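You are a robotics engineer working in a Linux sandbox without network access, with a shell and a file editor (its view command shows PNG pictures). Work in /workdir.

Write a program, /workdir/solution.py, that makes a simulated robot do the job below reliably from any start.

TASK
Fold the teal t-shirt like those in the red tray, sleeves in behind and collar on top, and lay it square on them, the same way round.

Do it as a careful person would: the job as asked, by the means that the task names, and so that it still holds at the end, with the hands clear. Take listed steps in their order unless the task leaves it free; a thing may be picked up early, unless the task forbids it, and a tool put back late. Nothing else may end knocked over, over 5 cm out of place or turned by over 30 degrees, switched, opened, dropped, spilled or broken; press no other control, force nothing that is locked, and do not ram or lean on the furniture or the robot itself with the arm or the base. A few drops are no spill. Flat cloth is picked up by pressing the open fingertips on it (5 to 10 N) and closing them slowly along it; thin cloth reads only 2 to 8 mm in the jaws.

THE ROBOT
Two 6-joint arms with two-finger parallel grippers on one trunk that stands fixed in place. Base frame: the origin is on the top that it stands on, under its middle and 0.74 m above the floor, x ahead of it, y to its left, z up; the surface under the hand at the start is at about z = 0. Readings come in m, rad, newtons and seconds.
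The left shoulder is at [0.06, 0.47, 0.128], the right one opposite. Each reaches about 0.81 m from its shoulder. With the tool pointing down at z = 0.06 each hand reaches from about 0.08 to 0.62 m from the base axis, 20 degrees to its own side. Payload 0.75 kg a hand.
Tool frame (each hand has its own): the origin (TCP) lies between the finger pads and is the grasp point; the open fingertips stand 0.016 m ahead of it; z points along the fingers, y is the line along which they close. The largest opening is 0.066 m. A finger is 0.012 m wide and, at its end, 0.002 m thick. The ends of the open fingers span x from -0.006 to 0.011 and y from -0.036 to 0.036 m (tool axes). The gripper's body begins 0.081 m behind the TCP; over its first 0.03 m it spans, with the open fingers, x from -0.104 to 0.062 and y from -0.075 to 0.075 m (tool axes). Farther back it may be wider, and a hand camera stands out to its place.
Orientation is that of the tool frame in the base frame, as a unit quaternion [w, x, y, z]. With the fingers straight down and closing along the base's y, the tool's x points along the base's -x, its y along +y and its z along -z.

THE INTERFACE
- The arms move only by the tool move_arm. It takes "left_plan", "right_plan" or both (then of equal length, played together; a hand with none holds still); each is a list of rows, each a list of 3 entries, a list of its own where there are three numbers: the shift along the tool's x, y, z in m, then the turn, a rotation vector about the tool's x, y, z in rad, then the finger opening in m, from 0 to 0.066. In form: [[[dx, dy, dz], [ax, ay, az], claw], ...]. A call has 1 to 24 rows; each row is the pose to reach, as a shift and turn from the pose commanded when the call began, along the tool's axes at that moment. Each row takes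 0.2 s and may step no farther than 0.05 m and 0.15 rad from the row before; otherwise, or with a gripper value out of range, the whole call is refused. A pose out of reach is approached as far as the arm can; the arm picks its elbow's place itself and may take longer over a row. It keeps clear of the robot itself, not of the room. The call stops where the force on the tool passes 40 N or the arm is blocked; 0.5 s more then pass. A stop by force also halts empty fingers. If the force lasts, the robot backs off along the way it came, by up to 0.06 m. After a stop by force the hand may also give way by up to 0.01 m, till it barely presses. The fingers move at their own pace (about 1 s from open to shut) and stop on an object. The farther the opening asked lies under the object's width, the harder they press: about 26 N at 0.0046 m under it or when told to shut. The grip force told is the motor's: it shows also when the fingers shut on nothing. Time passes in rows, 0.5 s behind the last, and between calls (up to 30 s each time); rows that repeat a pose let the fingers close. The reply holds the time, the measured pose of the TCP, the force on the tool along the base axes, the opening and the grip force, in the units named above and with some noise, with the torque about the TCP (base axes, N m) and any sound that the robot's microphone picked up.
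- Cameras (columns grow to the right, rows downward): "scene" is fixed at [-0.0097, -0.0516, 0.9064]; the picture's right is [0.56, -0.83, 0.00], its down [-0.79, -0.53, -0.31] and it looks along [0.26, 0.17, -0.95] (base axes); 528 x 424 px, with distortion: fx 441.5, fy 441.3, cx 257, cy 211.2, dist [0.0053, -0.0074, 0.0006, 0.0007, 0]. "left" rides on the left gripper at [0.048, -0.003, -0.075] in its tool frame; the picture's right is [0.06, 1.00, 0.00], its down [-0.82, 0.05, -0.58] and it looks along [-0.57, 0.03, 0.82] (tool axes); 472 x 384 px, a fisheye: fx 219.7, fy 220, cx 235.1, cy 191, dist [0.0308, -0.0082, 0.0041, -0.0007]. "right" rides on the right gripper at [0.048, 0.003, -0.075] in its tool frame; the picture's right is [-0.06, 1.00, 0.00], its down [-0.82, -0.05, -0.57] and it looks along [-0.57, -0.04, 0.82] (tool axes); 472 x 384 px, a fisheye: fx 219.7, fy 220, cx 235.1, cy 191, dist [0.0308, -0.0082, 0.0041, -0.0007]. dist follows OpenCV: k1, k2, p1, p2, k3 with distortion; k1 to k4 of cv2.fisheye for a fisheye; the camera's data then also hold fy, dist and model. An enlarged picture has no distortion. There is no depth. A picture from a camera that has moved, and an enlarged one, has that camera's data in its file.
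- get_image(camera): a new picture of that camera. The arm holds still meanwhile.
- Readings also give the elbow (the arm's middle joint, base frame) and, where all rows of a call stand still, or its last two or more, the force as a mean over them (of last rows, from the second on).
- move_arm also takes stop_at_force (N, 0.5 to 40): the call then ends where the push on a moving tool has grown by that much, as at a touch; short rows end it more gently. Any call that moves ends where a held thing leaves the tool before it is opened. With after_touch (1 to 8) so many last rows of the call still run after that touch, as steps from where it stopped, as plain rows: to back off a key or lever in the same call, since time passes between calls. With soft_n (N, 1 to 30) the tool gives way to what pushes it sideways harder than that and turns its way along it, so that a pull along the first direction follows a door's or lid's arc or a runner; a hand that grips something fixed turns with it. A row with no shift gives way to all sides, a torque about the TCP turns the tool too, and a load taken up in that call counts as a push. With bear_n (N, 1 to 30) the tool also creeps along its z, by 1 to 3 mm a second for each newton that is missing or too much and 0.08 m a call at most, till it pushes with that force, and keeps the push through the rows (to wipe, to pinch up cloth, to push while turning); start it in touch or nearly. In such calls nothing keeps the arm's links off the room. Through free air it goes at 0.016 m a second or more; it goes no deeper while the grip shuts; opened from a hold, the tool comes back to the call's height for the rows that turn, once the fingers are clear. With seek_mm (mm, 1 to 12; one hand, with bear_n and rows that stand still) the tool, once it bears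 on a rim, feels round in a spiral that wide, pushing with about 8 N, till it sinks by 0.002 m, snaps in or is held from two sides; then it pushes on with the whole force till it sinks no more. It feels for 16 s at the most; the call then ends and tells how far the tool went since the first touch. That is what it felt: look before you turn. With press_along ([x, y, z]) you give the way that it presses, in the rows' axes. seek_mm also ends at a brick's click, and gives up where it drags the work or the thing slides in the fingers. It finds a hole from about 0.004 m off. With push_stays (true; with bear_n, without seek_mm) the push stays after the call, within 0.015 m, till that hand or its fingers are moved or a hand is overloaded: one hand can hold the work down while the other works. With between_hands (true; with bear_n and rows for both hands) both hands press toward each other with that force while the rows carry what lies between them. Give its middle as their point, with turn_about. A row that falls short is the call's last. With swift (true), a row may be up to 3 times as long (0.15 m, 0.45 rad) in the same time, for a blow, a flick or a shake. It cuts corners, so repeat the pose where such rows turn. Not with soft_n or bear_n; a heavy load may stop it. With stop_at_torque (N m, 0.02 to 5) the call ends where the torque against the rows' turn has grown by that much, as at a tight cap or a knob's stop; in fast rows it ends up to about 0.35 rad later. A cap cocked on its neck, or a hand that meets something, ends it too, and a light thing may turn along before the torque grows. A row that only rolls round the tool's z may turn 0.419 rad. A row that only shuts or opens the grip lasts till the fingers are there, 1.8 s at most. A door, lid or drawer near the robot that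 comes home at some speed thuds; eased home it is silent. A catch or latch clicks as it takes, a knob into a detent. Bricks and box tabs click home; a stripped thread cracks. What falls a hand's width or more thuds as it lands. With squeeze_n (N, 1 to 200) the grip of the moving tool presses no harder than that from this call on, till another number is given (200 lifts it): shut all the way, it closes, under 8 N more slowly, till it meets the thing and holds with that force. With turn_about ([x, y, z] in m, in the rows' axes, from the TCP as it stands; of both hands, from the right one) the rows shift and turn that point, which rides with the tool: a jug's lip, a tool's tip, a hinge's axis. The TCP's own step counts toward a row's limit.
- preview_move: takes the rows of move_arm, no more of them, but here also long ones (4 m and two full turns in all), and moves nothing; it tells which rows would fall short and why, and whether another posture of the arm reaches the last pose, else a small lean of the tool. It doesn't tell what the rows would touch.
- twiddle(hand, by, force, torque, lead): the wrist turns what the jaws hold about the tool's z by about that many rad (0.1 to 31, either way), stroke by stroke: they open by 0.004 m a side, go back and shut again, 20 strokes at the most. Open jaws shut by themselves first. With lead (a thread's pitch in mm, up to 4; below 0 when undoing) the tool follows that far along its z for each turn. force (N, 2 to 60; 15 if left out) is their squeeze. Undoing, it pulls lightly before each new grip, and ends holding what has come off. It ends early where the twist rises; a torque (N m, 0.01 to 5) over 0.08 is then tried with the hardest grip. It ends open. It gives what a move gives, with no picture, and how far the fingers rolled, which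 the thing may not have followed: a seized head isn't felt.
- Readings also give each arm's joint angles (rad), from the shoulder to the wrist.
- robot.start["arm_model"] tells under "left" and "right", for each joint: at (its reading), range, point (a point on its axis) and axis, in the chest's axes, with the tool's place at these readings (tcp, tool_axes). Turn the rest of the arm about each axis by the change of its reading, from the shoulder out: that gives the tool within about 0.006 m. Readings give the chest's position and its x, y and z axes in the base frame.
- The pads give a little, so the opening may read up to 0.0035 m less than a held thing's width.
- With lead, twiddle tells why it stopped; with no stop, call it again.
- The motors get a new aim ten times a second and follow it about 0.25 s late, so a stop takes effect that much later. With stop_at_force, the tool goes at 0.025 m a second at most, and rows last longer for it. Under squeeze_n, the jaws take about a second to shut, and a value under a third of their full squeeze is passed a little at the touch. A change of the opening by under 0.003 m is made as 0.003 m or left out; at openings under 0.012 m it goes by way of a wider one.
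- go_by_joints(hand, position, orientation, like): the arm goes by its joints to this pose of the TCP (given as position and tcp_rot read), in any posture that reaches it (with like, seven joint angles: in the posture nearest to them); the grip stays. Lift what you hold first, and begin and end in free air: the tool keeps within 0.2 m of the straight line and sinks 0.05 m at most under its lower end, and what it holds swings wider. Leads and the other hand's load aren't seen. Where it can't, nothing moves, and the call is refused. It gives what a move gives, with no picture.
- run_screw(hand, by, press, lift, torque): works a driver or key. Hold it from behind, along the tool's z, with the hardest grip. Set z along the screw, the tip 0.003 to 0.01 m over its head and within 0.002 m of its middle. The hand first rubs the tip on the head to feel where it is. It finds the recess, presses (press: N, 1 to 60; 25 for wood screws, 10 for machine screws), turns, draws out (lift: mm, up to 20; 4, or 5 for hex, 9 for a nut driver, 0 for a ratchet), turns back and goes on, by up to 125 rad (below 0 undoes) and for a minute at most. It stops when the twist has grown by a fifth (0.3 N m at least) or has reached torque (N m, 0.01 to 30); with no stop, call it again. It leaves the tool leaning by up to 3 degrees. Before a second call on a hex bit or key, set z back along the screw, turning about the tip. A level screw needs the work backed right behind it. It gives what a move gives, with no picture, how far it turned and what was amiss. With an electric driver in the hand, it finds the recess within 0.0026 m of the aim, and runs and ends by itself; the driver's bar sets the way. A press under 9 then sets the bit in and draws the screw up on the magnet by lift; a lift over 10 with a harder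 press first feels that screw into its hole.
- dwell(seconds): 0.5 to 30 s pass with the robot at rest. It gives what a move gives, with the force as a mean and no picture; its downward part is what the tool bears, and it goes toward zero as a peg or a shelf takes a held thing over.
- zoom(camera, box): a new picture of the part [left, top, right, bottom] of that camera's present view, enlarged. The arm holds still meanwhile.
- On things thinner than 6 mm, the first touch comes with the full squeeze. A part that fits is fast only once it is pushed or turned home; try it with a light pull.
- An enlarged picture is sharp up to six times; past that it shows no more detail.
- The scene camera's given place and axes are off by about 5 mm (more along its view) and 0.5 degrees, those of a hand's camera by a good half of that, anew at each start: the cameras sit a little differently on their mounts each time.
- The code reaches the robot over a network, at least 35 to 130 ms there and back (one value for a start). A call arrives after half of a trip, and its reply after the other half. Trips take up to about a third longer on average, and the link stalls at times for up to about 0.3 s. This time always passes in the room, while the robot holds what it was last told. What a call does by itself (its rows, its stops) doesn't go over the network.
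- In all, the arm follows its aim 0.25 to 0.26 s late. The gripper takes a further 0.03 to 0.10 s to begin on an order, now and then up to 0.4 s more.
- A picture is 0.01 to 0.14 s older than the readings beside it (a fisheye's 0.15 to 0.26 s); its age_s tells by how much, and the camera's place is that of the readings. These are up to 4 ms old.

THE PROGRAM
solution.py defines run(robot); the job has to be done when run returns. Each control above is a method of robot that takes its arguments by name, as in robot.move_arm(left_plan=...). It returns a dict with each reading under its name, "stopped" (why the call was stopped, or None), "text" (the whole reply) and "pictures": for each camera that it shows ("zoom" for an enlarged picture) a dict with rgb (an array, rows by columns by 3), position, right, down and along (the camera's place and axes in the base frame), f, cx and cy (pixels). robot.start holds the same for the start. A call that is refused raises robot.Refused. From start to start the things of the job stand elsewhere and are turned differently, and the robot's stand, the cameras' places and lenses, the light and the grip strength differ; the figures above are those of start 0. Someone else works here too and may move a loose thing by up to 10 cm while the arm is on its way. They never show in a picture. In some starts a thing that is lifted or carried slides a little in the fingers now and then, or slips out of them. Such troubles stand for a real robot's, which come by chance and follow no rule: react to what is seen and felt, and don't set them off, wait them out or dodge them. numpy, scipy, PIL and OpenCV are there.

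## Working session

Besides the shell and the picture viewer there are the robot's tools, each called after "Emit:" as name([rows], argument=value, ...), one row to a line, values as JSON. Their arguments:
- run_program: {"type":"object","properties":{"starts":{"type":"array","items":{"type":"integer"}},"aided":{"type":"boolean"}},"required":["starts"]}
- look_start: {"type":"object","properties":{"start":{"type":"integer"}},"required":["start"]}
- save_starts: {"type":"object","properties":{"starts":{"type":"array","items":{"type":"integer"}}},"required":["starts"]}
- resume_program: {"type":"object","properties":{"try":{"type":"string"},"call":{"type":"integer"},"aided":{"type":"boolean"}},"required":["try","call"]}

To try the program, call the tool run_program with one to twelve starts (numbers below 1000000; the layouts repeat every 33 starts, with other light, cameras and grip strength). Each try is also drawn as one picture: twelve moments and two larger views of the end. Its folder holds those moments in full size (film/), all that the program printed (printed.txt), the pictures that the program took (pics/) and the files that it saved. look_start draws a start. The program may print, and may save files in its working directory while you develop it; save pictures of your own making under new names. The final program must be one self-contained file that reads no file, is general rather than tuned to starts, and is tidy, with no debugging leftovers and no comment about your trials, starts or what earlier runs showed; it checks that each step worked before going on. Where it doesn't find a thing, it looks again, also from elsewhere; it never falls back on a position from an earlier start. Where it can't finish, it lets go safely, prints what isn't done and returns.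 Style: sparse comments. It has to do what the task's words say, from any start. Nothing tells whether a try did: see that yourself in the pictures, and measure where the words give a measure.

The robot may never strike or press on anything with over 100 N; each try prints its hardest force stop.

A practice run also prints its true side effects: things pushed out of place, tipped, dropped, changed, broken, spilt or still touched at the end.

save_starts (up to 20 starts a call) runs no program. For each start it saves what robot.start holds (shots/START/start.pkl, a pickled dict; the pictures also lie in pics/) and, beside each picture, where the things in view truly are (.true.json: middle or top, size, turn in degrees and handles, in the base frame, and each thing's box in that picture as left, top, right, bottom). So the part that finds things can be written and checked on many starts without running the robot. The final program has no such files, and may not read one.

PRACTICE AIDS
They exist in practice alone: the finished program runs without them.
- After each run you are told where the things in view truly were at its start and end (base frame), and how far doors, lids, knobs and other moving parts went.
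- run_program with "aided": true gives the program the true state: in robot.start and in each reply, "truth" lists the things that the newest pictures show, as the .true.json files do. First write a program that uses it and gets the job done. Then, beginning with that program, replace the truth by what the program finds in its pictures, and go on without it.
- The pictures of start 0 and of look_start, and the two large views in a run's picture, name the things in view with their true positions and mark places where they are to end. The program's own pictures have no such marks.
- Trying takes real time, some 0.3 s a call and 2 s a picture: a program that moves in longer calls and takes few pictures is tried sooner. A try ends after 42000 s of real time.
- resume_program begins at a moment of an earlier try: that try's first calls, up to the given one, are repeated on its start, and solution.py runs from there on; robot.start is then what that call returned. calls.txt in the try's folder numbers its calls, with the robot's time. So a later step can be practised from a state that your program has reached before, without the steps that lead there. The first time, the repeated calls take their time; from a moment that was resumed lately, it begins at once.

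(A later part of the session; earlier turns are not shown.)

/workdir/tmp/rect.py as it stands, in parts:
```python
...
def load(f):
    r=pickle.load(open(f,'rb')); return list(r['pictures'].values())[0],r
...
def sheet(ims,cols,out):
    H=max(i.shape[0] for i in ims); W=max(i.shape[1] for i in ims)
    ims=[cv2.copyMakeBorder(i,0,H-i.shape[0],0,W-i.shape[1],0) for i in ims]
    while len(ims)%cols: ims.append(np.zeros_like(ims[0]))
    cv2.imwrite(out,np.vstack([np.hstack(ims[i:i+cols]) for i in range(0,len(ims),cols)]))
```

```bash
cd /workdir && cat exp/e6.py; cat tmp/fake.py; cat tmp/sh.py; cat tmp/lib.py
```

```text
FOLD=0.094
def arc(start, end, rise, low):
    return [at(start + (end - start) * (1 - np.cos(t)) / 2, low * t / np.pi + rise * np.sin(t))
            for t in np.linspace(0, np.pi, 9)[1:]]
def square_to(turn): return wrap(turn,np.pi)
def abreast(frame,gap,way,yaw=None):
    yaw=square_to(frame.turn) if yaw is None else yaw; left=along(yaw+np.pi/2)
    return {h:[(at(frame.point((0,u))+SIDE[h]*gap/2*left,z),upright(yaw)) for u,z in way] for h in HANDS}
def inward(view,p,r=0.04):
    near=GRID[view.shape]; near=near[np.linalg.norm(near-p,axis=1)<r]; return unit(near.mean(0)-p)
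def look(A,name,h=0.004):
    view=A.survey(h); log('LOOK',name,round(view.area,4),len(view.pictures),truth()); keep(A,{'pictures':{'scene':{k:v for k,v in view.pictures[0].items() if k!='masks'}},'truth':_D['truth']},'V'+name); _D['calls']-=1; return view
def spread(A,view,lay):
    ends=sorted(find_ends(view),key=lambda p:-p[1]); sp={}
    for h,p in zip(HANDS,ends):
        n=inward(view,p); sp[h]=(p+0.02*n,np.array([-n[1],n[0]]))
    A.pinch(view,sp,0.04,clear=0.13,lean=0.15)
    gap=np.linalg.norm(ends[0]-ends[1]); top=Frame(lay.point((0,0.33)),lay.turn)
    A.carry(abreast(top,gap,[(-0.16,0.18),(-0.2,0.33)]))
    while gap<0.45:
        gap+=0.02; A.carry(abreast(top,gap,[(-0.2,0.33)]))
        lag=np.linalg.norm(A.aim['left']-A.aim['right'])-np.linalg.norm(A.place('left')-A.place('right')); log('  gap',gap,lag)
        if lag>0.016: break
    A.carry(abreast(top,gap-0.025,[(-0.27,0.295),(-0.19,0.185),(0.02,0.014)]))
    A.release(HANDS,0.04)
def corner(view,frame,s):
    l=frame.local(view.outline); return view.outline[np.argmax(s*l[:,0]-l[:,1])]
def hem_lay(A,view,frame,lay):
    bite=0.018; sp={}
    for s in(1,-1):
        c=frame.local(corner(view,frame,s)); u=frame.local(view.edge(frame.point((c[0]-s*0.02,0.05)),-frame.up))[1]+0.008
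        e=view.edge(frame.point((s*0.1,u+0.005)),s*frame.across)
        sp['left' if s*frame.across[1]>0 else 'right']=(e-0.005*frame.up-s*frame.across*(bite-0.013),frame.across)
    A.pinch(view,sp,0.026)
    gap=2*HALF-2*bite+0.008
    A.carry(abreast(lay,gap,[(0.18,0.2),(0.3,0.475),(0.44,0.445),(0.4,0.345),(0.24,0.155),(0.08,0.035),(0.008,0.008)]))
    A.release(HANDS)
BITE=0.016; OP=0.026
def flap_spots(view,frame,s,what):
    if what=='hem':
        c=frame.local(corner(view,frame,s)); e=frame.local(view.edge(frame.point((c[0]-s*0.04,c[1]+0.015)),s*frame.across)); m=HALF-BITE; u=0.015
    else:
        e=frame.local(view.edge(frame.point((s*0.1,0.305)),s*frame.across)); m=abs(e[0])-BITE; u=0.305
    return frame.point((e[0]-s*(BITE-OP/2),e[1])),frame.point((s*(2*FOLD-m+0.012),u))
def flap(A,view,frame,s,items):
    P={h:flap_spots(view,frame,s,w) for h,w in items.items()}
    off=A.pinch(view,{h:(P[h][0],frame.across) for h in P},OP); log('  flap',s,items,P,off)
    A.carry({h:[(p,None) for p in arc(A.tip(h)[:2],P[h][1]+off[h],0.3*np.linalg.norm(P[h][0]-P[h][1])+0.005,0.014)] for h in P},step=0.035)
    A.release(P,0.02)
def refit(view,frame):
    f=fit(view,frame,np.r_[HEM_PART,TOP_PART]); log('  frame',f.origin,np.degrees(f.turn),'edges',np.array([[f.local(view.edge(f.point((0,u)),s*f.across))[0] for u in(0.02,0.1,0.2,0.3,0.38)] for s in(1,-1)])); return f
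def run(robot):
    A=Hands(robot); T=robot.start['truth']; _D['truth']=T
    side,final,how={0.257:('S2','hem2','hang'),0.306:('S1','top2','drag'),0.348:('two','top2','hang'),0.351:('two','hem1','hang'),0.323:('S2','top1','drag'),0.324:('S1','hem2','hang')}[T[0]['centre'][0]]
    log(side,final,how)
    try: go(A,side,final,how)
    except Setback as e:
        log('SETBACK',e,A.reading['text']); print('setback',e); A.grip(HANDS,0.04); look(A,'fail')
def go(A,side,final,how):
    view=look(A,'heap',0.008); pile=[t for t in A.robot.start['truth']+_D['truth'] if 'yellow' in t['name']][0]
    pile=Frame(pile['centre'][:2],np.radians(pile['yaw']+90))
    edge=pile.point([[i*0.1225,j*0.145] for i in(-1,1) for j in(-1,1)])[:,1].min()
    lay=Frame((0.11,np.clip(edge-0.25,-0.16,-0.07)),0.)
    spread(A,view,lay); view=look(A,'s1'); frame,share=find_hem(view); log('hem',share)
    if share<0.7: raise Setback('no hem')
    hem_lay(A,view,frame,lay); view=look(A,'s2'); frame,share=find_hem(view); log('hem',share)
    if share<0.7: raise Setback('no hem')
    frame=refit(view,frame)
    for s,h,o in((1,'left','right'),(-1,'right','left')):
        if side=='two': steps=[{h:'sleeve',o:'hem'},{h:'hem'}]
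        elif side=='S1': steps=[{h:'sleeve'},{h:'hem'}]
        else: steps=[{h:'hem'},{h:'sleeve'}]
        for i,st in enumerate(steps):
            if st=={h:'hem'} and s*frame.local(corner(view,frame,s))[0]<FOLD+0.02: continue
            try: flap(A,view,frame,s,st)
            except Setback as e: log('SETBACK',e); A.release(st)
            view=look(A,f'f{h[0]}{i}'); frame=refit(view,frame)
    view=View(view.pictures[0],0.008) if len(view.pictures)==1 else view
    mid,(w,l)=rectangle(view.outline,frame.turn); log('strip',mid.origin,np.degrees(mid.turn),w,l)
    fold=l/2-0.222
    if final in('hem2','hem1'):
        vs={'left':w/2-0.025,'right':0.025-w/2} if final=='hem2' else {'right':0.}
        E={h:mid.local(view.edge(mid.point((v,0)),-mid.up)) for h,v in vs.items()}
        off=A.pinch(view,{h:(mid.point(E[h]+[0,0.004]),mid.up) for h in E},0.032,lean=0.6 if final=='hem2' else 0)
        end={h:mid.point((E[h][0],2*fold-(E[h][1]+0.02)-0.015)) for h in E}
    else:
        vs={'left':w/2-0.018,'right':0.018-w/2} if final=='top2' else {'right':0.}
        E={h:mid.local(view.edge(mid.point((v,0)),mid.up)) for h,v in vs.items()}
        off=A.pinch(view,{h:(mid.point(E[h]-[0,0.003]),mid.up) for h in E},0.026,lean=0.6 if final=='top2' else 0)
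        end={h:mid.point((E[h][0],2*fold-(E[h][1]-0.016)+0.015)) for h in E}
    R={h:upright(mid.turn-SIDE[h]*np.pi/2,0.6 if len(E)==2 else 0.1) for h in E}
    A.carry({h:[(p,R[h] if i>2 else None) for i,p in enumerate(arc(A.tip(h)[:2],end[h]+off[h],0.13,0.022))] for h in E},step=0.04)
    log(A.reading['text'][:300])
    A.release(E,0.022); view=look(A,'bundle',0.012)
    mid,(w,l)=rectangle(view.outline,mid.turn); log('bundle',mid.origin,np.degrees(mid.turn),w,l)
    pile=[t for t in A.robot.start['truth']+_D['truth'] if 'yellow' in t['name']][-1]; pile=Frame(pile['centre'][:2],np.radians(pile['yaw']+90)); H=0.046
    if how=='hang':
        d=-mid.up if final[:3]=='hem' else mid.up
        e=view.edge(mid.origin,d); off=A.pinch(view,{'left':(e-0.008*d,d)},0.044)['left']
        lean=np.arccos(-A.rot['left'][2,2]); R=upright(pile.turn+np.pi/2,lean); P=lambda u,z:at(pile.point((0,u)),z)
        A.carry({'left':[(at(e-0.05*d,0.1),None),(at(e-0.15*d,0.25),None),(at(e-0.15*d,0.33),None)]}); shot(A,'scene','air')
        A.carry({'left':[(P(0.15,0.33),R),(P(0.06,H+0.21),None)]}); shot(A,'scene','air')
        A.carry({'left':[(P(-0.01,H+0.14),None),(P(-0.07,H+0.06),None),(P(-0.104,H+0.014),None)]},step=0.03)
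    else:
        d=mid.across; e=view.edge(mid.origin,d); off=A.pinch(view,{'left':(e-0.01*d,d)},0.05)['left']
        R=upright(pile.turn-np.pi,0); P=lambda v,z:at(pile.point((-v,0)),z)
        A.carry({'left':[(at(e+0.01*d,0.05),None),(P(-0.15,0.14),R),(P(-0.05,0.15),None)]},step=0.03); shot(A,'scene','air')
        A.carry({'left':[(P(0.04,H+0.06),None),(P(0.084,H+0.014),None)]},step=0.03)
    A.release(['left'],0.035); A.move({'left':[A.rise('left',0.16)]}); A.peer('left',pile.origin); A.park(); look(A,'end',0.06)
# kinematic stand-in: checks code paths and row limits only
import sys,pickle,json,numpy as np,os,cv2,time
from scipy.spatial.transform import Rotation as Rot
class Refused(Exception): pass
PAT=np.array([[0,0],[0.158,0],[0.159,0.255],[0.204,0.252],[0.245,0.336],[0.128,0.397],[0.06,0.424],[0.05,0.436],[0.025,0.427],[0,0.425]]); PAT=np.r_[PAT,PAT[::-1]*[-1,1]]
_g=np.stack(np.meshgrid(np.arange(-.25,.25,.0015),np.arange(0,.44,.0015)),-1).reshape(-1,2)
MAT=_g[[cv2.pointPolygonTest(PAT.astype(np.float32),tuple(map(float,p)),False)>=0 for p in _g]]
def rays(c):
    h,w=c['rgb'].shape[:2]; u,v=np.meshgrid(np.arange(w),np.arange(h)); x=(u-c['cx'])/c['f']; y=(v-c['cy'])/c['f']
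    if c.get('model')=='fisheye':
        r=np.hypot(x,y)+1e-9; t=r/(1+0.025*r*r); return np.stack([np.sin(t)*x/r,np.sin(t)*y/r,np.cos(t)],-1)
    return np.stack([x,y,1+0*x],-1)
class Fake:
    Refused=Refused
    def __init__(s,n):
        s.start=pickle.load(open(f'/workdir/shots/{n}/start.pkl','rb')); T=s.start['truth']=json.load(open(f'/workdir/shots/{n}/pics/000_scene.true.json'))['things']; s.r=dict(s.start)
        s.pile=[t for t in T if 'yellow' in t['name']][0]; a,b=np.array(T[0]['own_corners'])[2:,:2]; d=(b-a)/np.linalg.norm(b-a); n_=np.array([-d[1],d[0]])
        m=_g-[0,.22]; m=m[abs(m[:,0])/.125+abs(m[:,1])/.11<1]; s.P=(a+b)/2+m[:,:1]*d+m[:,1:]*n_; s.z=0.004; s.held={}; s.top=0; s.cam={}; s.sun=None; s.flipped=a[1]<b[1]
        for h in('left','right'):
            c=s.start['pictures'][h]; R=s.R(h); s.cam[h]=(R.inv().apply(c['position']-s.r[h+'_position']),R.inv().apply([c['right'],c['down'],c['along']]))
        s.short=[]
    def R(s,h): q=s.r[h+'_tcp_rot']; return Rot.from_quat(list(q[1:])+[q[0]])
    def tip(s,h): return np.array(s.r[h+'_position'])+s.R(h).apply([0,0,.016])
    def move_arm(s,left_plan=None,right_plan=None,**kw):
        r=dict(s.r); k=3 if kw.get('swift') else 1; let={}
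        for h,pl in (('left',left_plan),('right',right_plan)):
            if pl is None: continue
            assert 1<=len(pl)<=24
            R=s.R(h); p0=np.zeros(3); R0=Rot.identity(); P0=np.array(r[h+'_position'])
            for d,a,g in pl:
                assert np.linalg.norm(np.array(d)-p0)<=0.05*k,(d,p0); assert (R0.inv()*Rot.from_rotvec(a)).magnitude()<=0.15*k; assert 0<=g<=0.066
                p0=np.array(d); R0=Rot.from_rotvec(a); p=P0+R.apply(p0)
                w=p-0.2*(R*R0).apply([0,0,1])-[0.06,0.47*(1 if h=='left' else -1),0.128]
                if not 0.14<np.linalg.norm(w)<0.595: s.short.append((h,np.round(p,2).tolist()))
                if h in s.held: s.top=max(s.top,p[2])
            r[h+'_position']=list(p); q=(R*R0).as_quat(); r[h+'_tcp_rot']=[q[3],*q[:3]]; r[h+'_grip_width']=max(g,0.004); n=len(pl)
            s.r=r
            if g==0 and h not in s.held: s.held[h]=(s.tip(h)[:2],s.R(h)); s.top=0
            if g>0.01 and h in s.held: let[h]=s.held.pop(h)
        if let: s.lay(let)
        r['time_s']+=n*0.2+0.6+(2 if 'squeeze_n' in kw else 0); s.r=r; return r
    def lay(s,let):
        a=np.mean([p for p,_ in let.values()],0); b=np.mean([s.tip(h)[:2] for h in let],0)
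        if len(let)==2 and s.top>0.28:
            v=s.tip('left')[:2]-s.tip('right')[:2]; v/=np.linalg.norm(v); u=np.array([v[1],-v[0]]); m=MAT.copy(); sun=None
            if s.top<0.42:
                m[:,1]=-abs(m[:,1]-.3)-.01; u=u*np.sign(b[0]-.3); sun=np.array([0,-.025])
            else: u=u*np.sign(.33-b[0]); m[:,1]-=0.008
            s.P=b+m[:,:1]*v+m[:,1:]*u; s.sun=None if sun is None else b+sun[1]*u
        elif len(let)==1 and np.linalg.norm(b-s.pile['centre'][:2])<0.14 and s.tip(list(let)[0])[2]>0.04:
            t=np.radians(s.pile['yaw']); m=_g[(abs(_g[:,0])<.095)&(_g[:,1]<.23)]-[0.004,.11]
            s.P=s.pile['centre'][:2]+m@np.array([[np.cos(t),np.sin(t)],[-np.sin(t),np.cos(t)]]); s.z=0.06
        elif np.linalg.norm(b-a)>0.02:
            d=(b-a)/np.linalg.norm(b-a); t=(s.P-(a+b)/2)@d; s.P=s.P-2*np.minimum(t,0)[:,None]*d
    def render(s,c):
        D=rays(c)@np.array([c['right'],c['down'],c['along']]); im=np.zeros(D.shape,np.uint8); im[:]=(190,150,110)
        hit=lambda z:(c['position']+D*((z-c['position'][2])/np.minimum(D[...,2],-1e-3))[...,None])[...,:2]
        t=np.radians(s.pile['yaw']); A=np.array([[np.cos(t),np.sin(t)],[-np.sin(t),np.cos(t)]])
        for z,w,l,col in((.012,.245,.29,(160,80,75)),(.044,.189,.229,(220,190,70))):
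            im[(abs((hit(z)-s.pile['centre'][:2])@A.T)<[w/2,l/2]).all(-1)]=col
        M=np.zeros((600,800),np.uint8); I=np.clip(np.round((s.P+[.2,.8])/.002).astype(int),0,[599,799]); M[I[:,0],I[:,1]]=1; M=cv2.morphologyEx(M,cv2.MORPH_CLOSE,np.ones((3,3)))
        I=np.clip(np.round((hit(s.z)+[.2,.8])/.002),0,[599,799]).astype(int); im[M[I[...,0],I[...,1]]>0]=(80,160,160)
        if s.sun is not None: im[np.linalg.norm(hit(s.z)-s.sun,axis=-1)<0.015]=(230,220,120)
        return dict(c,rgb=im)
    def get_image(s,camera):
        c=dict(s.start['pictures'][camera]); c.pop('masks',None)
        if camera!='scene':
            R=s.R(camera); c['position']=s.r[camera+'_position']+R.apply(s.cam[camera][0]); c['right'],c['down'],c['along']=R.apply(s.cam[camera][1])
        return {'stopped':None,'text':'','pictures':{camera:s.render(c)},'truth':s.start['truth']}
    def zoom(s,camera,box): r=s.get_image(camera); r['pictures']['zoom']=r['pictures'].pop(camera); return r
    def dwell(s,seconds): return s.r
if __name__=='__main__':
    sys.path.insert(0,'/workdir'); import solution,shutil
    for n in sys.argv[1:]:
        shutil.rmtree(f'/tmp/fk/{n}',ignore_errors=True); os.makedirs(f'/tmp/fk/{n}'); os.chdir(f'/tmp/fk/{n}')
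        if hasattr(solution,'_D'): solution._D.update(f=None,n=0,calls=0)
        f=Fake(int(n)); solution.run(f); print(n,'ok',round(f.r['time_s']),'short:',f.short[:2],len(f.short))
import sys; sys.path.insert(0,'/workdir/tmp')
from rect import *
# usage: sh.py rundirglob pattern cols res [y0 y1]
run=sys.argv[1]; pat=sys.argv[2]; cols=int(sys.argv[3]); res=float(sys.argv[4]) if len(sys.argv)>4 else 0.002
k=dict(y0=float(sys.argv[5]),y1=float(sys.argv[6])) if len(sys.argv)>5 else {}
ims=[]
for r in run.split(','):
  for d in sorted(glob.glob(f'/workdir/runs/{r}'),key=lambda d:int(d.split('start')[-1])):
    fs=sorted(set(f for p in pat.split(',') for f in glob.glob(f'{d}/r*_{p}.pkl')))
    ims+=[draw(f,res=res,**k) for f in fs]
sheet(ims,cols,'/workdir/tmp/v.png'); print(len(ims))
import sys,glob,pickle,json,time
sys.path.insert(0,'/workdir/tmp')
import rect
from rect import sheet,load
for _f in ('motion','vision'): exec(open(f'/workdir/src/{_f}.py').read())
def show(view,x0=0.03,x1=0.65,y0=-0.45,y1=0.3,res=0.002,name=''):
    im,to=rect.top(view.pictures[0],x0,x1,y0,y1,res,view.height)
    for p in view.pictures[1:]:
        im2,_=rect.top(p,x0,x1,y0,y1,res,view.height); m=im.sum(2)==0; im[m]=im2[m]
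    for p in view.outline: cv2.circle(im,to(p),0,(255,255,255),-1)
    for p in view.cut: cv2.circle(im,to(p),1,(0,0,255),-1)
    cv2.putText(im,name,(3,13),0,0.45,(255,255,255),1)
    return im,to
```

```bash
cd /workdir && ls runs/ && cat runs/011_start17/log.txt | cut -c1-260 | head -130; cat tmp/rect.py
```

```text
003_start1
004_start1
005_start0
005_start15
005_start16
005_start20
005_start23
005_start26
005_start28
005_start31
005_start4
005_start7
005_start8
005_start9
006_start1
006_start14
006_start18
006_start2
006_start21
006_start30
007_start1
007_start14
007_start18
007_start2
007_start21
007_start30
008_start1
008_start14
008_start18
008_start2
008_start21
008_start30
009_start21
010_start18
011_start17
011_start23
011_start28
011_start29
011_start4
011_start9
S1 top2 drag
  mv1 t=2.4 w=11 n=9  | l [0.249, 0.478, 0.201] e[-1, -2, 1] r1 F[3, 0, 3] g66.0/0 | r [0.251, -0.521, 0.202] e[1, -1, 2] r1 F[1, -1, 2] g66.0/0
  pic1 call2 scene
LOOK heap 0.0276 1 {'name': 'teal t-shirt', 'centre': [0.306, -0.056, 0.032], 'corners': [[0.216, 0.034, 0.008], [0.197, -0.054, 0.002], [0.41, -0.119, 0.003], [0.419, -0.063, 0.004]], 'top_z': 0.111, 'own_corners': [[0.377, -0.02, 0.001], [0.314, -0.056, 0.00
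  pic2 call3 Vheap
  mv3 t=5.8 w=26 n=13  | l [0.226, 0.007, 0.05] e[0, -1, 4] r0 F[1, -1, 2] g39.9/0 | r [0.393, -0.101, 0.052] e[1, 2, 5] r1 F[1, 1, 1] g39.9/0
  pic3 call4 left
  aim left [0.225 0.009] [-0.002  0.008] 0.98
  pic4 call5 right
  aim right [ 0.392 -0.103] [0.002 0.002] 0.96
  mv6 t=7.2 w=66 n=3  | l [0.223, 0.016, 0.018] e[1, -4, 6] r1 F[0, 0, 5] g39.9/0 | r [0.394, -0.101, 0.021] e[1, 4, 9] r1 F[1, 0, 7] g39.8/0
  mv7 t=8.0 w=102 n=1  | l [0.224, 0.015, 0.018] e[1, -5, 10] r1 F[-1, 0, 10] g39.9/0
  pic5 call8 press
  pic6 call9 press
  mv10 t=10.8 w=244 n=1  | l [0.23, 0.017, 0.017] e[8, -3, 10] r2 F[1, 0, 12] g4.9/15 | r [0.394, -0.1, 0.021] e[2, 5, 10] r2 F[-2, -2, 7] g5.3/15
  mv11 t=13.6 w=369 n=11  | l [0.241, 0.046, 0.336] e[-2, 0, -10] r2 F[1, -2, 0] g4.8/15 | r [0.246, -0.2, 0.338] e[2, -3, -8] r1 F[0, -1, -2] g4.9/14
  mv12 t=14.4 w=411 n=1  | l [0.24, 0.054, 0.34] e[-3, -2, -5] r1 F[-1, 0, -4] g4.8/14 | r [0.244, -0.206, 0.344] e[1, 1, -2] r0 F[3, 6, 3] g4.9/14
  gap 0.25924045771022164 0.0026700362867069227
  mv13 t=15.3 w=454 n=1  | l [0.241, 0.063, 0.34] e[-2, -3, -6] r1 F[4, -8, 5] g4.8/15 | r [0.244, -0.216, 0.344] e[1, 1, -2] r0 F[3, 5, 3] g4.9/14
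  gap 0.27924045771022166 0.0031877720509341234
  mv14 t=16.1 w=485 n=1  | l [0.242, 0.071, 0.342] e[-1, -4, -4] r1 F[3, -8, 5] g4.8/15 | r [0.246, -0.226, 0.344] e[2, 1, -2] r0 F[2, 5, 3] g4.9/14
  gap 0.2992404577102217 0.004925871702326112
  mv15 t=16.9 w=519 n=1  | l [0.243, 0.082, 0.342] e[0, -2, -4] r1 F[3, -7, 5] g4.8/14 | r [0.244, -0.237, 0.344] e[0, 0, -2] r0 F[3, 4, 2] g4.9/14
  gap 0.3192404577102217 0.002145927717503604
  mv16 t=17.7 w=551 n=1  | l [0.242, 0.09, 0.342] e[-1, -5, -4] r0 F[4, -7, 4] g4.8/14 | r [0.244, -0.246, 0.345] e[0, 1, -1] r0 F[3, 4, 4] g4.9/14
  gap 0.3392404577102217 0.005879293741937963
  mv17 t=18.6 w=592 n=1  | l [0.242, 0.1, 0.342] e[-1, -5, -4] r1 F[3, -8, 4] g4.8/14 | r [0.245, -0.256, 0.345] e[1, 1, -1] r0 F[4, 4, 3] g5.1/14
  gap 0.35924045771022173 0.005480069686220057
  mv18 t=19.4 w=625 n=1  | l [0.241, 0.11, 0.343] e[-2, -4, -3] r1 F[2, -7, 5] g4.8/15 | r [0.245, -0.265, 0.345] e[1, 2, -1] r0 F[3, 4, 3] g5.1/14
  gap 0.37924045771022175 0.005920362006511526
  mv19 t=20.1 w=657 n=1  | l [0.241, 0.118, 0.343] e[-2, -5, -3] r1 F[2, -7, 4] g4.8/15 | r [0.245, -0.275, 0.346] e[1, 2, 0] r0 F[3, 4, 3] g5.1/15
  gap 0.39924045771022176 0.007055908825629398
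  mv20 t=20.9 w=703 n=1  | l [0.24, 0.128, 0.342] e[-3, -6, -4] r1 F[2, -8, 3] g5.1/16 | r [0.244, -0.284, 0.347] e[0, 2, 1] r0 F[3, 6, 2] g5.1/14
  gap 0.4192404577102218 0.008396281825844065
  mv21 t=21.7 w=751 n=1  | l [0.238, 0.135, 0.342] e[-5, -9, -4] r2 F[3, -9, 5] g5.6/17 | r [0.243, -0.292, 0.346] e[-1, 4, 0] r1 F[5, 7, 3] g5.3/14
  gap 0.4392404577102218 0.012949012604212329
  mv22 t=23.0 w=830 n=1  | l [0.237, 0.143, 0.341] e[-7, -10, -5] r2 F[2, -12, 5] g6.1/15 | r [0.242, -0.3, 0.346] e[-2, 6, 0] r1 F[4, 10, 3] g5.3/15
  gap 0.4592404577102218 0.016587658502690172
  mv23 t=25.8 w=1026 n=11  | l [0.458, 0.135, 0.029] e[-6, -5, -1] r1 F[-5, 1, 1] g5.4/13 | r [0.458, -0.285, 0.031] e[-6, 9, 1] r1 F[-4, 1, 1] g5.1/14
  mv24 t=27.6 w=1132 n=1  | l [0.457, 0.133, 0.029] e[-7, -7, -1] r1 F[2, -1, 0] g40.1/0 | r [0.462, -0.29, 0.03] e[-2, 4, 0] r1 F[-4, -1, 1] g40.1/0
  mv25 t=30.3 w=1193 n=11  | l [0.252, 0.481, 0.197] e[2, 1, -3] r1 F[2, 0, 1] g40.1/0 | r [0.252, -0.521, 0.198] e[2, -1, -2] r1 F[3, -1, 1] g40.1/0
  pic7 call26 scene
LOOK s1 0.0962 1 {'name': 'teal t-shirt', 'centre': [0.391, -0.089, 0.007], 'corners': [[0.219, 0.068, 0.011], [0.2, -0.238, 0.002], [0.463, -0.301, 0.002], [0.503, 0.149, 0.006]], 'top_z': 0.04, 'own_corners': [[0.2, -0.238, 0.002], [0.221, 0.062, 0.002], [0.
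  pic8 call27 Vs1
hem 0.9569312
  mv27 t=33.3 w=1204 n=11  | l [0.233, 0.063, 0.048] e[3, -2, 6] r1 F[0, 1, 2] g25.7/0 | r [0.213, -0.235, 0.045] e[2, 2, 3] r1 F[-1, 2, 2] g25.7/0
  pic9 call28 left
  aim left [0.226 0.065] [-0.002  0.002] 0.95
  pic10 call29 right
  aim right [ 0.207 -0.236] [-0.002 -0.002] 0.89
  mv30 t=34.7 w=1229 n=3  | l [0.228, 0.067, 0.019] e[3, -3, 8] r1 F[1, 0, 8] g25.3/0 | r [0.21, -0.238, 0.017] e[3, 3, 6] r1 F[0, -1, 8] g25.5/0
  mv31 t=35.5 w=1254 n=1  | r [0.211, -0.236, 0.017] e[5, 5, 10] r2 F[-2, -3, 19] g25.2/0
  pic11 call32 press
  pic12 call33 press
  mv34 t=38.4 w=1362 n=1  | l [0.226, 0.065, 0.018] e[1, -5, 8] r1 F[1, -3, 10] g2.4/15 | r [0.211, -0.233, 0.017] e[4, 9, 10] r3 F[0, 2, 18] g2.7/15
  mv35 t=43.9 w=1514 n=24  | l [0.428, 0.071, 0.264] e[0, -1, 1] r0 F[-1, 1, 0] g2.2/15 | r [0.431, -0.22, 0.262] e[2, 3, -3] r1 F[7, 5, 4] g2.2/13
  mv36 t=46.3 w=1576 n=9  | l [0.122, 0.065, 0.019] e[0, -2, -5] r1 F[0, -5, -1] g2.2/14 | r [0.126, -0.22, 0.027] e[4, 1, 3] r1 F[1, 2, 2] g2.2/14
  mv37 t=47.7 w=1612 n=1  | l [0.122, 0.065, 0.019] e[0, -2, -5] r1 F[0, 1, 0] g24.1/0 | r [0.125, -0.221, 0.026] e[3, 0, 2] r1 F[1, 1, 1] g24.1/0
  mv38 t=50.7 w=1640 n=12  | l [0.246, 0.479, 0.195] e[-4, -1, -5] r1 F[-2, -1, -2] g24.1/0 | r [0.248, -0.521, 0.196] e[-2, -1, -4] r1 F[-2, 0, -3] g24.1/0
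  pic13 call39 scene
LOOK s2 0.1429 1 {'name': 'teal t-shirt', 'centre': [0.347, -0.077, 0.003], 'corners': [[0.473, 0.136, 0.005], [0.118, 0.073, 0.012], [0.117, -0.238, 0.007], [0.45, -0.318, 0.007]], 'top_z': 0.023, 'own_corners': [[0.117, -0.238, 0.007], [0.119, 0.067, 0.002],
  pic14 call40 Vs2
hem 0.9742615
  frame [ 0.119 -0.081] 1.07634801305262 edges [[ 0.154  0.155  0.159  0.195  0.173]
 [-0.157 -0.156 -0.16  -0.23  -0.169]]
  mv40 t=53.6 w=1653 n=10  | l [0.425, 0.119, 0.049] e[1, 0, 7] r0 F[0, 0, 2] g27.2/0
  pic15 call41 left
  aim left [0.421 0.119] [0.    0.002] 0.97
  mv42 t=54.9 w=1671 n=3  | l [0.423, 0.121, 0.021] e[2, -2, 10] r1 F[-1, 1, 8] g27.0/0
  pic16 call43 press
  mv44 t=57.5 w=1755 n=1  | l [0.422, 0.118, 0.02] e[1, -5, 9] r1 F[2, -2, 8] g3.1/15
  flap 1 {'left': 'sleeve'} {'left': (array([0.421, 0.119]), array([ 0.424, -0.056]))} {'left': array([-0.002, -0.001])}
  mv45 t=59.5 w=1822 n=7  | l [0.423, -0.05, 0.03] e[0, 3, 0] r1 F[-6, 9, 1] g3.1/15
  mv46 t=61.3 w=1874 n=1  | l [0.423, -0.05, 0.03] e[1, 3, 1] r1 F[-5, 7, -1] g19.9/0
  mv47 t=64.9 w=1920 n=15  | l [0.25, 0.476, 0.2] e[0, -4, 0] r1 F[2, 0, 2] g20.1/0
  pic17 call48 scene
LOOK fl0 0.1153 1 {'name': 'teal t-shirt', 'centre': [0.348, -0.099, 0.006], 'corners': [[0.119, 0.029, 0.009], [0.117, -0.238, 0.006], [0.45, -0.318, 0.007], [0.537, 0.018, 0.006]], 'top_z': 0.042, 'own_corners': [[0.117, -0.238, 0.006], [0.118, 0.006, 0.017]
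  pic18 call49 Vfl0
  frame [ 0.119 -0.08 ] 0.9265137275627894 edges [[ 0.111  0.108  0.098  0.095  0.095]
 [-0.158 -0.157 -0.161 -0.23  -0.17 ]]
  mv49 t=67.2 w=1931 n=8  | r [0.431, -0.302, 0.047] e[-1, 2, 5] r1 F[1, 0, 2] g24.1/0
  pic19 call50 right
  aim right [ 0.428 -0.304] [-0.008  0.   ] 0.91
  mv51 t=69.2 w=1967 n=3  | r [0.423, -0.305, 0.017] e[2, 2, 6] r1 F[-2, -2, 9] g27.0/0
  mv52 t=70.0 w=1988 n=1  | r [0.423, -0.305, 0.017] e[2, 2, 10] r1 F[-2, -3, 14] g26.9/0
  pic20 call53 press
  mv54 t=72.1 w=2056 n=1  | r [0.423, -0.297, 0.018] e[2, 9, 10] r2 F[-2, 2, 14] g0.9/28
  flap -1 {'right': 'sleeve'} {'right': (array([ 0.428, -0.304]), array([ 0.424, -0.059]))} {'right': array([-0.009,  0.007])}
  mv55 t=74.7 w=2123 n=10  | r [0.419, -0.054, 0.031] e[-1, -2, 1] r0 F[-5, -6, 1] g0.2/28
SETBACK the cloth slipped
  mv56 t=75.7 w=2142 n=1  | r [0.42, -0.053, 0.03] e[0, -1, 0] r0 F[-3, -4, 0] g24.1/0
  mv57 t=78.9 w=2181 n=13  | r [0.254, -0.518, 0.199] e[4, 2, -1] r1 F[3, 0, 1] g24.1/0
  pic21 call58 scene
LOOK fr0 0.0869 1 {'name': 'teal t-shirt', 'centre': [0.346, -0.078, 0.008], 'corners': [[0.537, 0.018, 0.005], [0.119, 0.029, 0.009], [0.123, -0.197, 0.004], [0.53, -0.162, 0.012]], 'top_z': 0.044, 'own_corners': [[0.116, -0.175, 0.008], [0.118, 0.006, 0.017]
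  pic22 call59 Vfr0
  frame [ 0.12  -0.069] 0.10888383597435668 edges [[ 0.1    0.098  0.092  0.088  0.087]
 [-0.129 -0.124 -0.115 -0.107 -0.104]]
  mv59 t=81.5 w=2194 n=9  | r [0.146, -0.192, 0.047] e[1, 3, 5] r1 F[0, 1, 2] g27.2/0
  pic23 call60 right
  aim right [ 0.141 -0.195] [0.002 0.   ] 0.89
  mv61 t=82.7 w=2218 n=3  | r [0.147, -0.194, 0.019] e[1, 5, 8] r1 F[-2, -2, 16] g26.7/0
  pic24 call62 press
  mv63 t=84.8 w=2281 n=1  | r [0.147, -0.191, 0.019] e[1, 8, 8] r2 F[-1, 0, 13] g3.1/16
  flap -1 {'right': 'hem'} {'right': (array([ 0.141, -0.195]), array([ 0.136, -0.127]))} {'right': array([0.002, 0.004])}
  mv64 t=86.2 w=2317 n=4  | r [0.142, -0.127, 0.03] e[0, -4, -1] r0 F[-1, -4, 0] g2.7/16
  mv65 t=87.6 w=2345 n=1  | r [0.142, -0.127, 0.029] e[0, -4, -1] r0 F[0, 1, 1] g19.7/0
  mv66 t=90.6 w=2373 n=12  | r [0.246, -0.52, 0.197] e[-4, 1, -3] r1 F[-2, 2, -2] g19.7/0
  pic25 call67 scene
LOOK fr1 0.0808 1 {'name': 'teal t-shirt', 'centre': [0.343, -0.076, 0.009], 'corners': [[0.12, 0.029, 0.002], [0.124, -0.164, 0.009], [0.525, -0.167, 0.013], [0.537, 0.014, 0.006]], 'top_z': 0.044, 'own_corners': [[0.117, -0.117, 0.007], [0.117, 0.003, 0.019]
  pic26 call68 Vfr1
  frame [ 0.119 -0.071] 0.1687141444380442 edges [[ 0.101  0.098  0.092  0.09   0.088]
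 [-0.092 -0.089 -0.102 -0.105 -0.105]]
strip [ 0.329 -0.073] -2.1340571667019366 0.18857898352580485 0.41786737102778126
  mv68 t=94.2 w=2389 n=14  | l [0.537, -0.002, 0.052] e[0, -3, 6] r0 F[0, 0, 2] g26.0/0 | r [0.526, -0.16, 0.055] e[-1, 2, 10] r1 F[2, 0, 2] g25.8/0
  pic27 call69 left
  aim left [ 0.539 -0.004] [0.002 0.008] 0.97
  pic28 call70 right
  aim right [ 0.528 -0.157] [-0.006 -0.002] 0.92
  mv71 t=95.6 w=2408 n=3  | l [0.536, 0.004, 0.021] e[-1, -9, 11] r1 F[3, -2, 9] g26.2/1 | r [0.519, -0.163, 0.019] e[1, 4, 9] r1 F[0, 0, 4] g25.8/0
  pic29 call72 press
  pic30 call73 press
  mv74 t=101.3 w=2560 n=1  | l [0.535, 0.002, 0.021] e[-3, -11, 11] r1 F[1, -2, 7] g2.6/15 | r [0.519, -0.163, 0.018] e[1, 4, 8] r1 F[-1, 0, 4] g0.0/0
  mv75 t=104.8 w=2762 n=14  | l [0.13, 0.017, 0.041] e[6, -1, 4] r1 F[1, -1, 2] g2.4/15 | r [0.118, -0.147, 0.043] e[0, 1, 5] r1 F[2, 0, 1] g0.0/0
SETBACK the cloth slipped time_s: 104.8
left_position: [0.1303, 0.0168, 0.0413]
left_tcp_rot: [0.213, 0.688, 0.661, -0.212]
left_force: [0.7, -1.1, 1.7]
left_wrist_torque: [0.09, 0.0, -0.06]
left_grip_width: 0.0024
left_grip_force: 14.6
import sys; sys.path.insert(0,'/workdir/src')
from base0 import *
from builtins import print
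import glob
def pix(c,P):
    d=np.asarray(P,float)-c['position']; x,y,z=d@c['right'],d@c['down'],d@c['along']
    k=c.get('dist')
    if c.get('model')=='fisheye':
        r=np.hypot(x,y)+1e-12; t=np.arctan2(r,z); s=t*(1+k[0]*t**2+k[1]*t**4+k[2]*t**6+k[3]*t**8)/r; u,v=x*s,y*s
    else:
        u,v=x/z,y/z
        if k is not None:
            r2=u*u+v*v; s=1+k[0]*r2+k[1]*r2*r2; u,v=u*s+2*k[2]*u*v+k[3]*(r2+2*u*u),v*s+k[2]*(r2+2*v*v)+2*k[3]*u*v
    return np.stack([c['cx']+c['f']*u,c['cy']+c.get('fy',c['f'])*v],-1)
def top(c,x0=0.05,x1=0.62,y0=-0.42,y1=0.24,res=0.001,z=0.003):
    X,Y=np.meshgrid(np.arange(x1,x0,-res),np.arange(y1,y0,-res),indexing='ij')
    U=pix(c,np.stack([X,Y,0*X+z],-1)).astype(np.float32)
    return cv2.remap(c['rgb'],U[...,0],U[...,1],cv2.INTER_CUBIC)[:,:,::-1].copy(), lambda p:(int(round((y1-p[1])/res)),int(round((x1-p[0])/res)))
def load(f):
    r=pickle.load(open(f,'rb')); return list(r['pictures'].values())[0],r
def draw(f,grid=True,**k):
    c,r=load(f); im,to=top(c,**k)
    if grid:
        for x in np.arange(0.,0.7,0.05):
            for y in np.arange(-0.6,0.6,0.05): cv2.circle(im,to((x,y)),1,(255,255,255) if round(x*20)%2 or round(y*20)%2 else (0,0,0),-1)
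    for T in r.get('truth') or []:
        if 'teal' in T['name']:
            for p in T['own_corners']+[T['neck']]: cv2.circle(im,to(p),2,(0,0,255),-1)
    cv2.putText(im,f.split('runs/')[-1],(3,13),0,0.45,(255,255,255),1)
    return im
def sheet(ims,cols,out):
    H=max(i.shape[0] for i in ims); W=max(i.shape[1] for i in ims)
    ims=[cv2.copyMakeBorder(i,0,H-i.shape[0],0,W-i.shape[1],0) for i in ims]
    while len(ims)%cols: ims.append(np.zeros_like(ims[0]))
    cv2.imwrite(out,np.vstack([np.hstack(ims[i:i+cols]) for i in range(0,len(ims),cols)]))
```

View /workdir/start0/pics/000_scene.png

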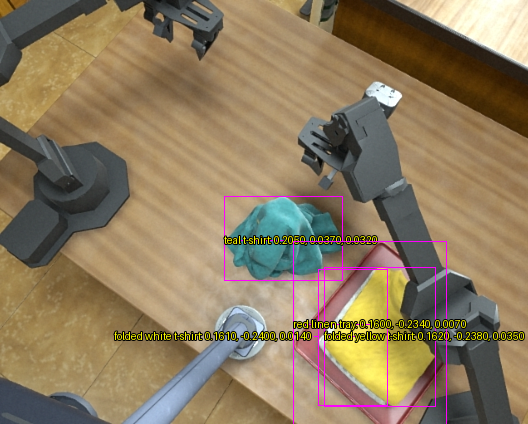

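```bash
cd /workdir && rm -f tmp/v.png; python3 tmp/sh.py '011_start17,011_start9' 'V*' 5 0.0022
```

```text
16
```

View /workdir/tmp/v.png

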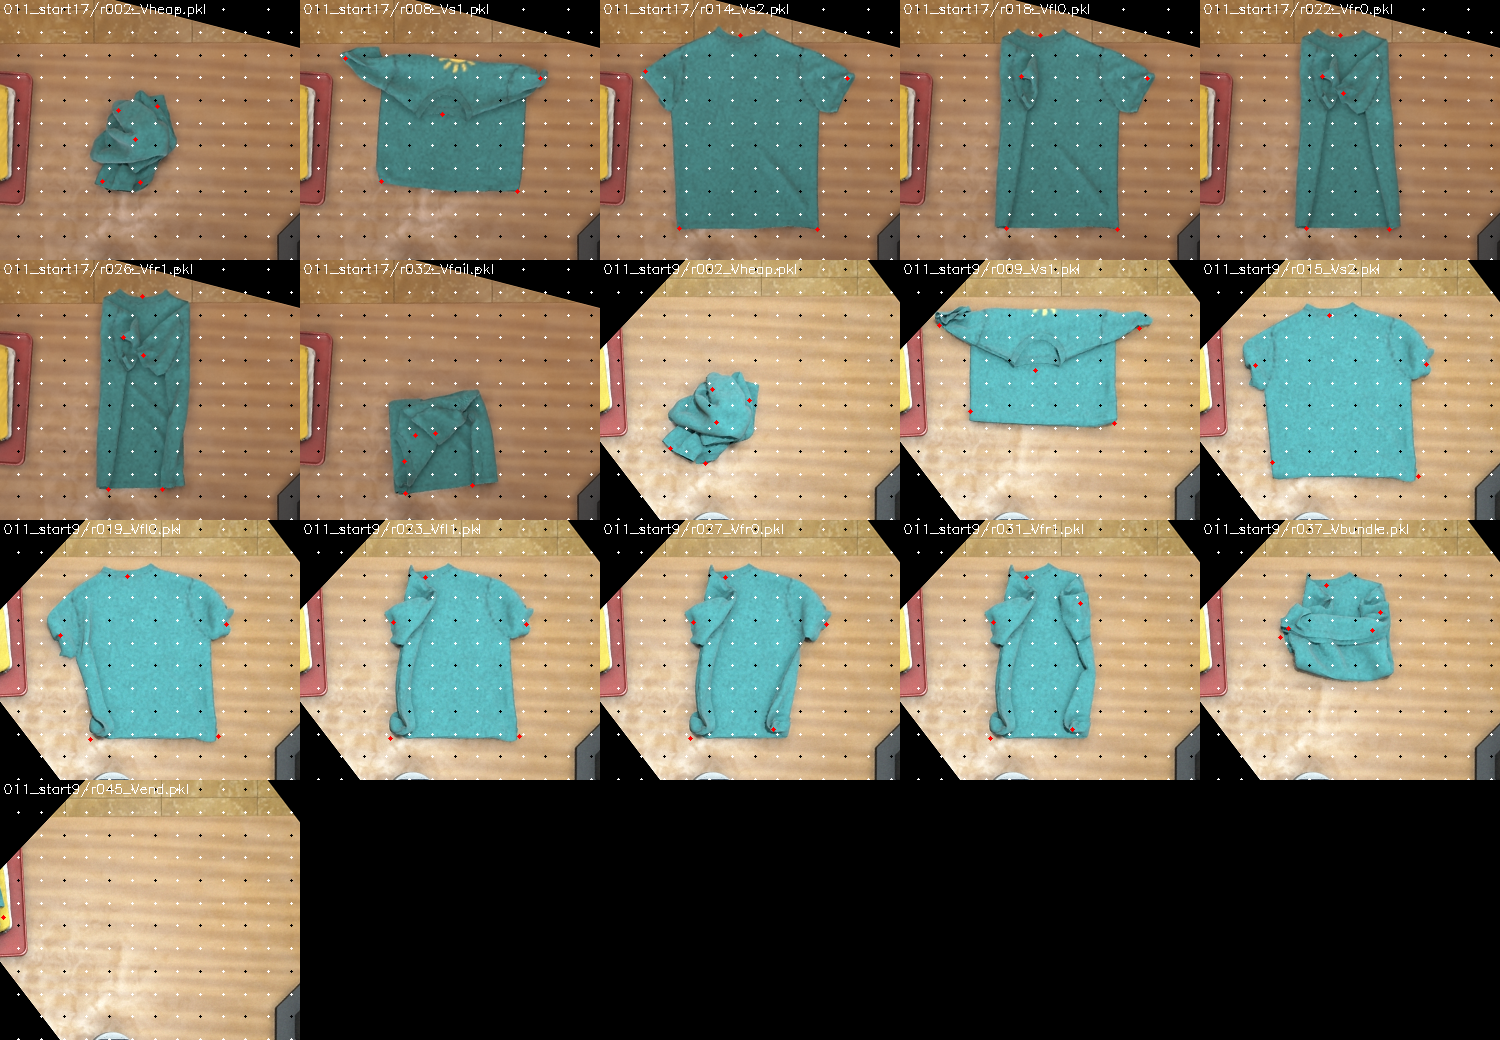

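```bash
cd /workdir && ls runs/005_start23 runs/005_start0 runs/011_start9 | head -90; cat tmp/mt.py; cat shots/23/pics/000_scene.true.json | head -c 2500
```

```text
runs/005_start0:
calls.txt
film
film.png
pics
printed.txt
r001_scene.pkl
r002_scene.pkl
r003_right.pkl
r004_scene.pkl
r005_left.pkl
solution.py

runs/005_start23:
calls.txt
film
film.png
pics
printed.txt
r001_scene.pkl
r002_scene.pkl
r003_left.pkl
r004_scene.pkl
r005_right.pkl
solution.py

runs/011_start9:
calls.txt
film
film.png
log.txt
pics
printed.txt
r001_scene.pkl
r002_Vheap.pkl
r003_left.pkl
r004_right.pkl
r005_press.pkl
r006_press.pkl
r007_scene.pkl
r008_left.pkl
r009_Vs1.pkl
r010_left.pkl
r011_right.pkl
r012_press.pkl
r013_press.pkl
r014_scene.pkl
r015_Vs2.pkl
r016_left.pkl
r017_press.pkl
r018_scene.pkl
r019_Vfl0.pkl
r020_left.pkl
r021_press.pkl
r022_scene.pkl
r023_Vfl1.pkl
r024_right.pkl
r025_press.pkl
r026_scene.pkl
r027_Vfr0.pkl
r028_right.pkl
r029_press.pkl
r030_scene.pkl
r031_Vfr1.pkl
r032_left.pkl
r033_right.pkl
r034_press.pkl
r035_press.pkl
r036_scene.pkl
r037_Vbundle.pkl
r038_left.pkl
r039_press.pkl
r040_air.pkl
r041_air.pkl
r042_left.pkl
r043_scene.pkl
r044_left.pkl
r045_Vend.pkl
solution.py
import sys,cv2,numpy as np,glob,os
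out=sys.argv[1]; cols=int(sys.argv[2]); W=int(sys.argv[3]); fs=sys.argv[4:]
H=int(W*0.81); ims=[]
for f in fs:
    im=cv2.imread(f); s=min(W/im.shape[1],H/im.shape[0]); im=cv2.resize(im,None,fx=s,fy=s,interpolation=cv2.INTER_AREA if s<1 else cv2.INTER_CUBIC)
    c=np.zeros((H,W,3),np.uint8); c[:im.shape[0],:im.shape[1]]=im[:H,:W]
    t=f.split('/')[1][:14]+' '+os.path.basename(f)[:-4] if f.startswith('runs') else os.path.basename(f)
    cv2.putText(c,t,(3,13),0,0.45,(0,0,0),3); cv2.putText(c,t,(3,13),0,0.45,(255,255,255),1); ims.append(c)
while len(ims)%cols: ims.append(np.zeros_like(ims[0]))
cv2.imwrite(out,np.vstack([np.hstack(ims[i:i+cols]) for i in range(0,len(ims),cols)]))
{"time_s": 0.0, "things": [{"name": "teal t-shirt", "centre": [0.351, 0.033, 0.032], "corners": [[0.34, 0.16, 0.008], [0.269, 0.104, 0.002], [0.391, -0.083, 0.004], [0.433, -0.045, 0.004]], "top_z": 0.111, "own_corners": [[0.429, 0.014, 0.001], [0.357, 0.027, 0.001], [0.333, 0.142, 0.001], [0.382, -0.057, 0.001]], "lies_open": 0.21, "neck": [0.278, 0.079, 0.005], "box": [154, 167, 277, 303]}, {"name": "folded yellow t-shirt", "centre": [0.337, 0.394, 0.035], "size": [0.189, 0.229, 0.021], "yaw": 110.0, "tilt": 0, "foot_top_z": [0.025, 0.046], "box": [-15, 318, 112, 431]}, {"name": "folded white t-shirt", "centre": [0.339, 0.389, 0.014], "size": [0.189, 0.229, 0.021], "yaw": 108.0, "tilt": 0, "foot_top_z": [0.002, 0.026], "box": [55, 340, 114, 411]}, {"name": "red linen tray", "centre": [0.341, 0.392, 0.007], "size": [0.245, 0.29, 0.013], "yaw": 109.0, "tilt": 0, "foot_top_z": [0.0, 0.013], "box": [-15, 293, 159, 431]}]}
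```

```bash
cd /workdir && rm -f tmp/v.png; python3 - <<'E'
import sys,glob,pickle,cv2,numpy as np
sys.path.insert(0,'tmp')
from rect import *
ims=[]
for f in sorted(glob.glob('runs/005_start*/r003*.pkl')):
    c,r=load(f); im=c['rgb'][:,:,::-1].copy(); cv2.putText(im,f[5:],(3,13),0,0.45,(255,255,255),1); ims.append(im)
sheet(ims,4,'tmp/v.png')
E
```

```text
(no output)
```

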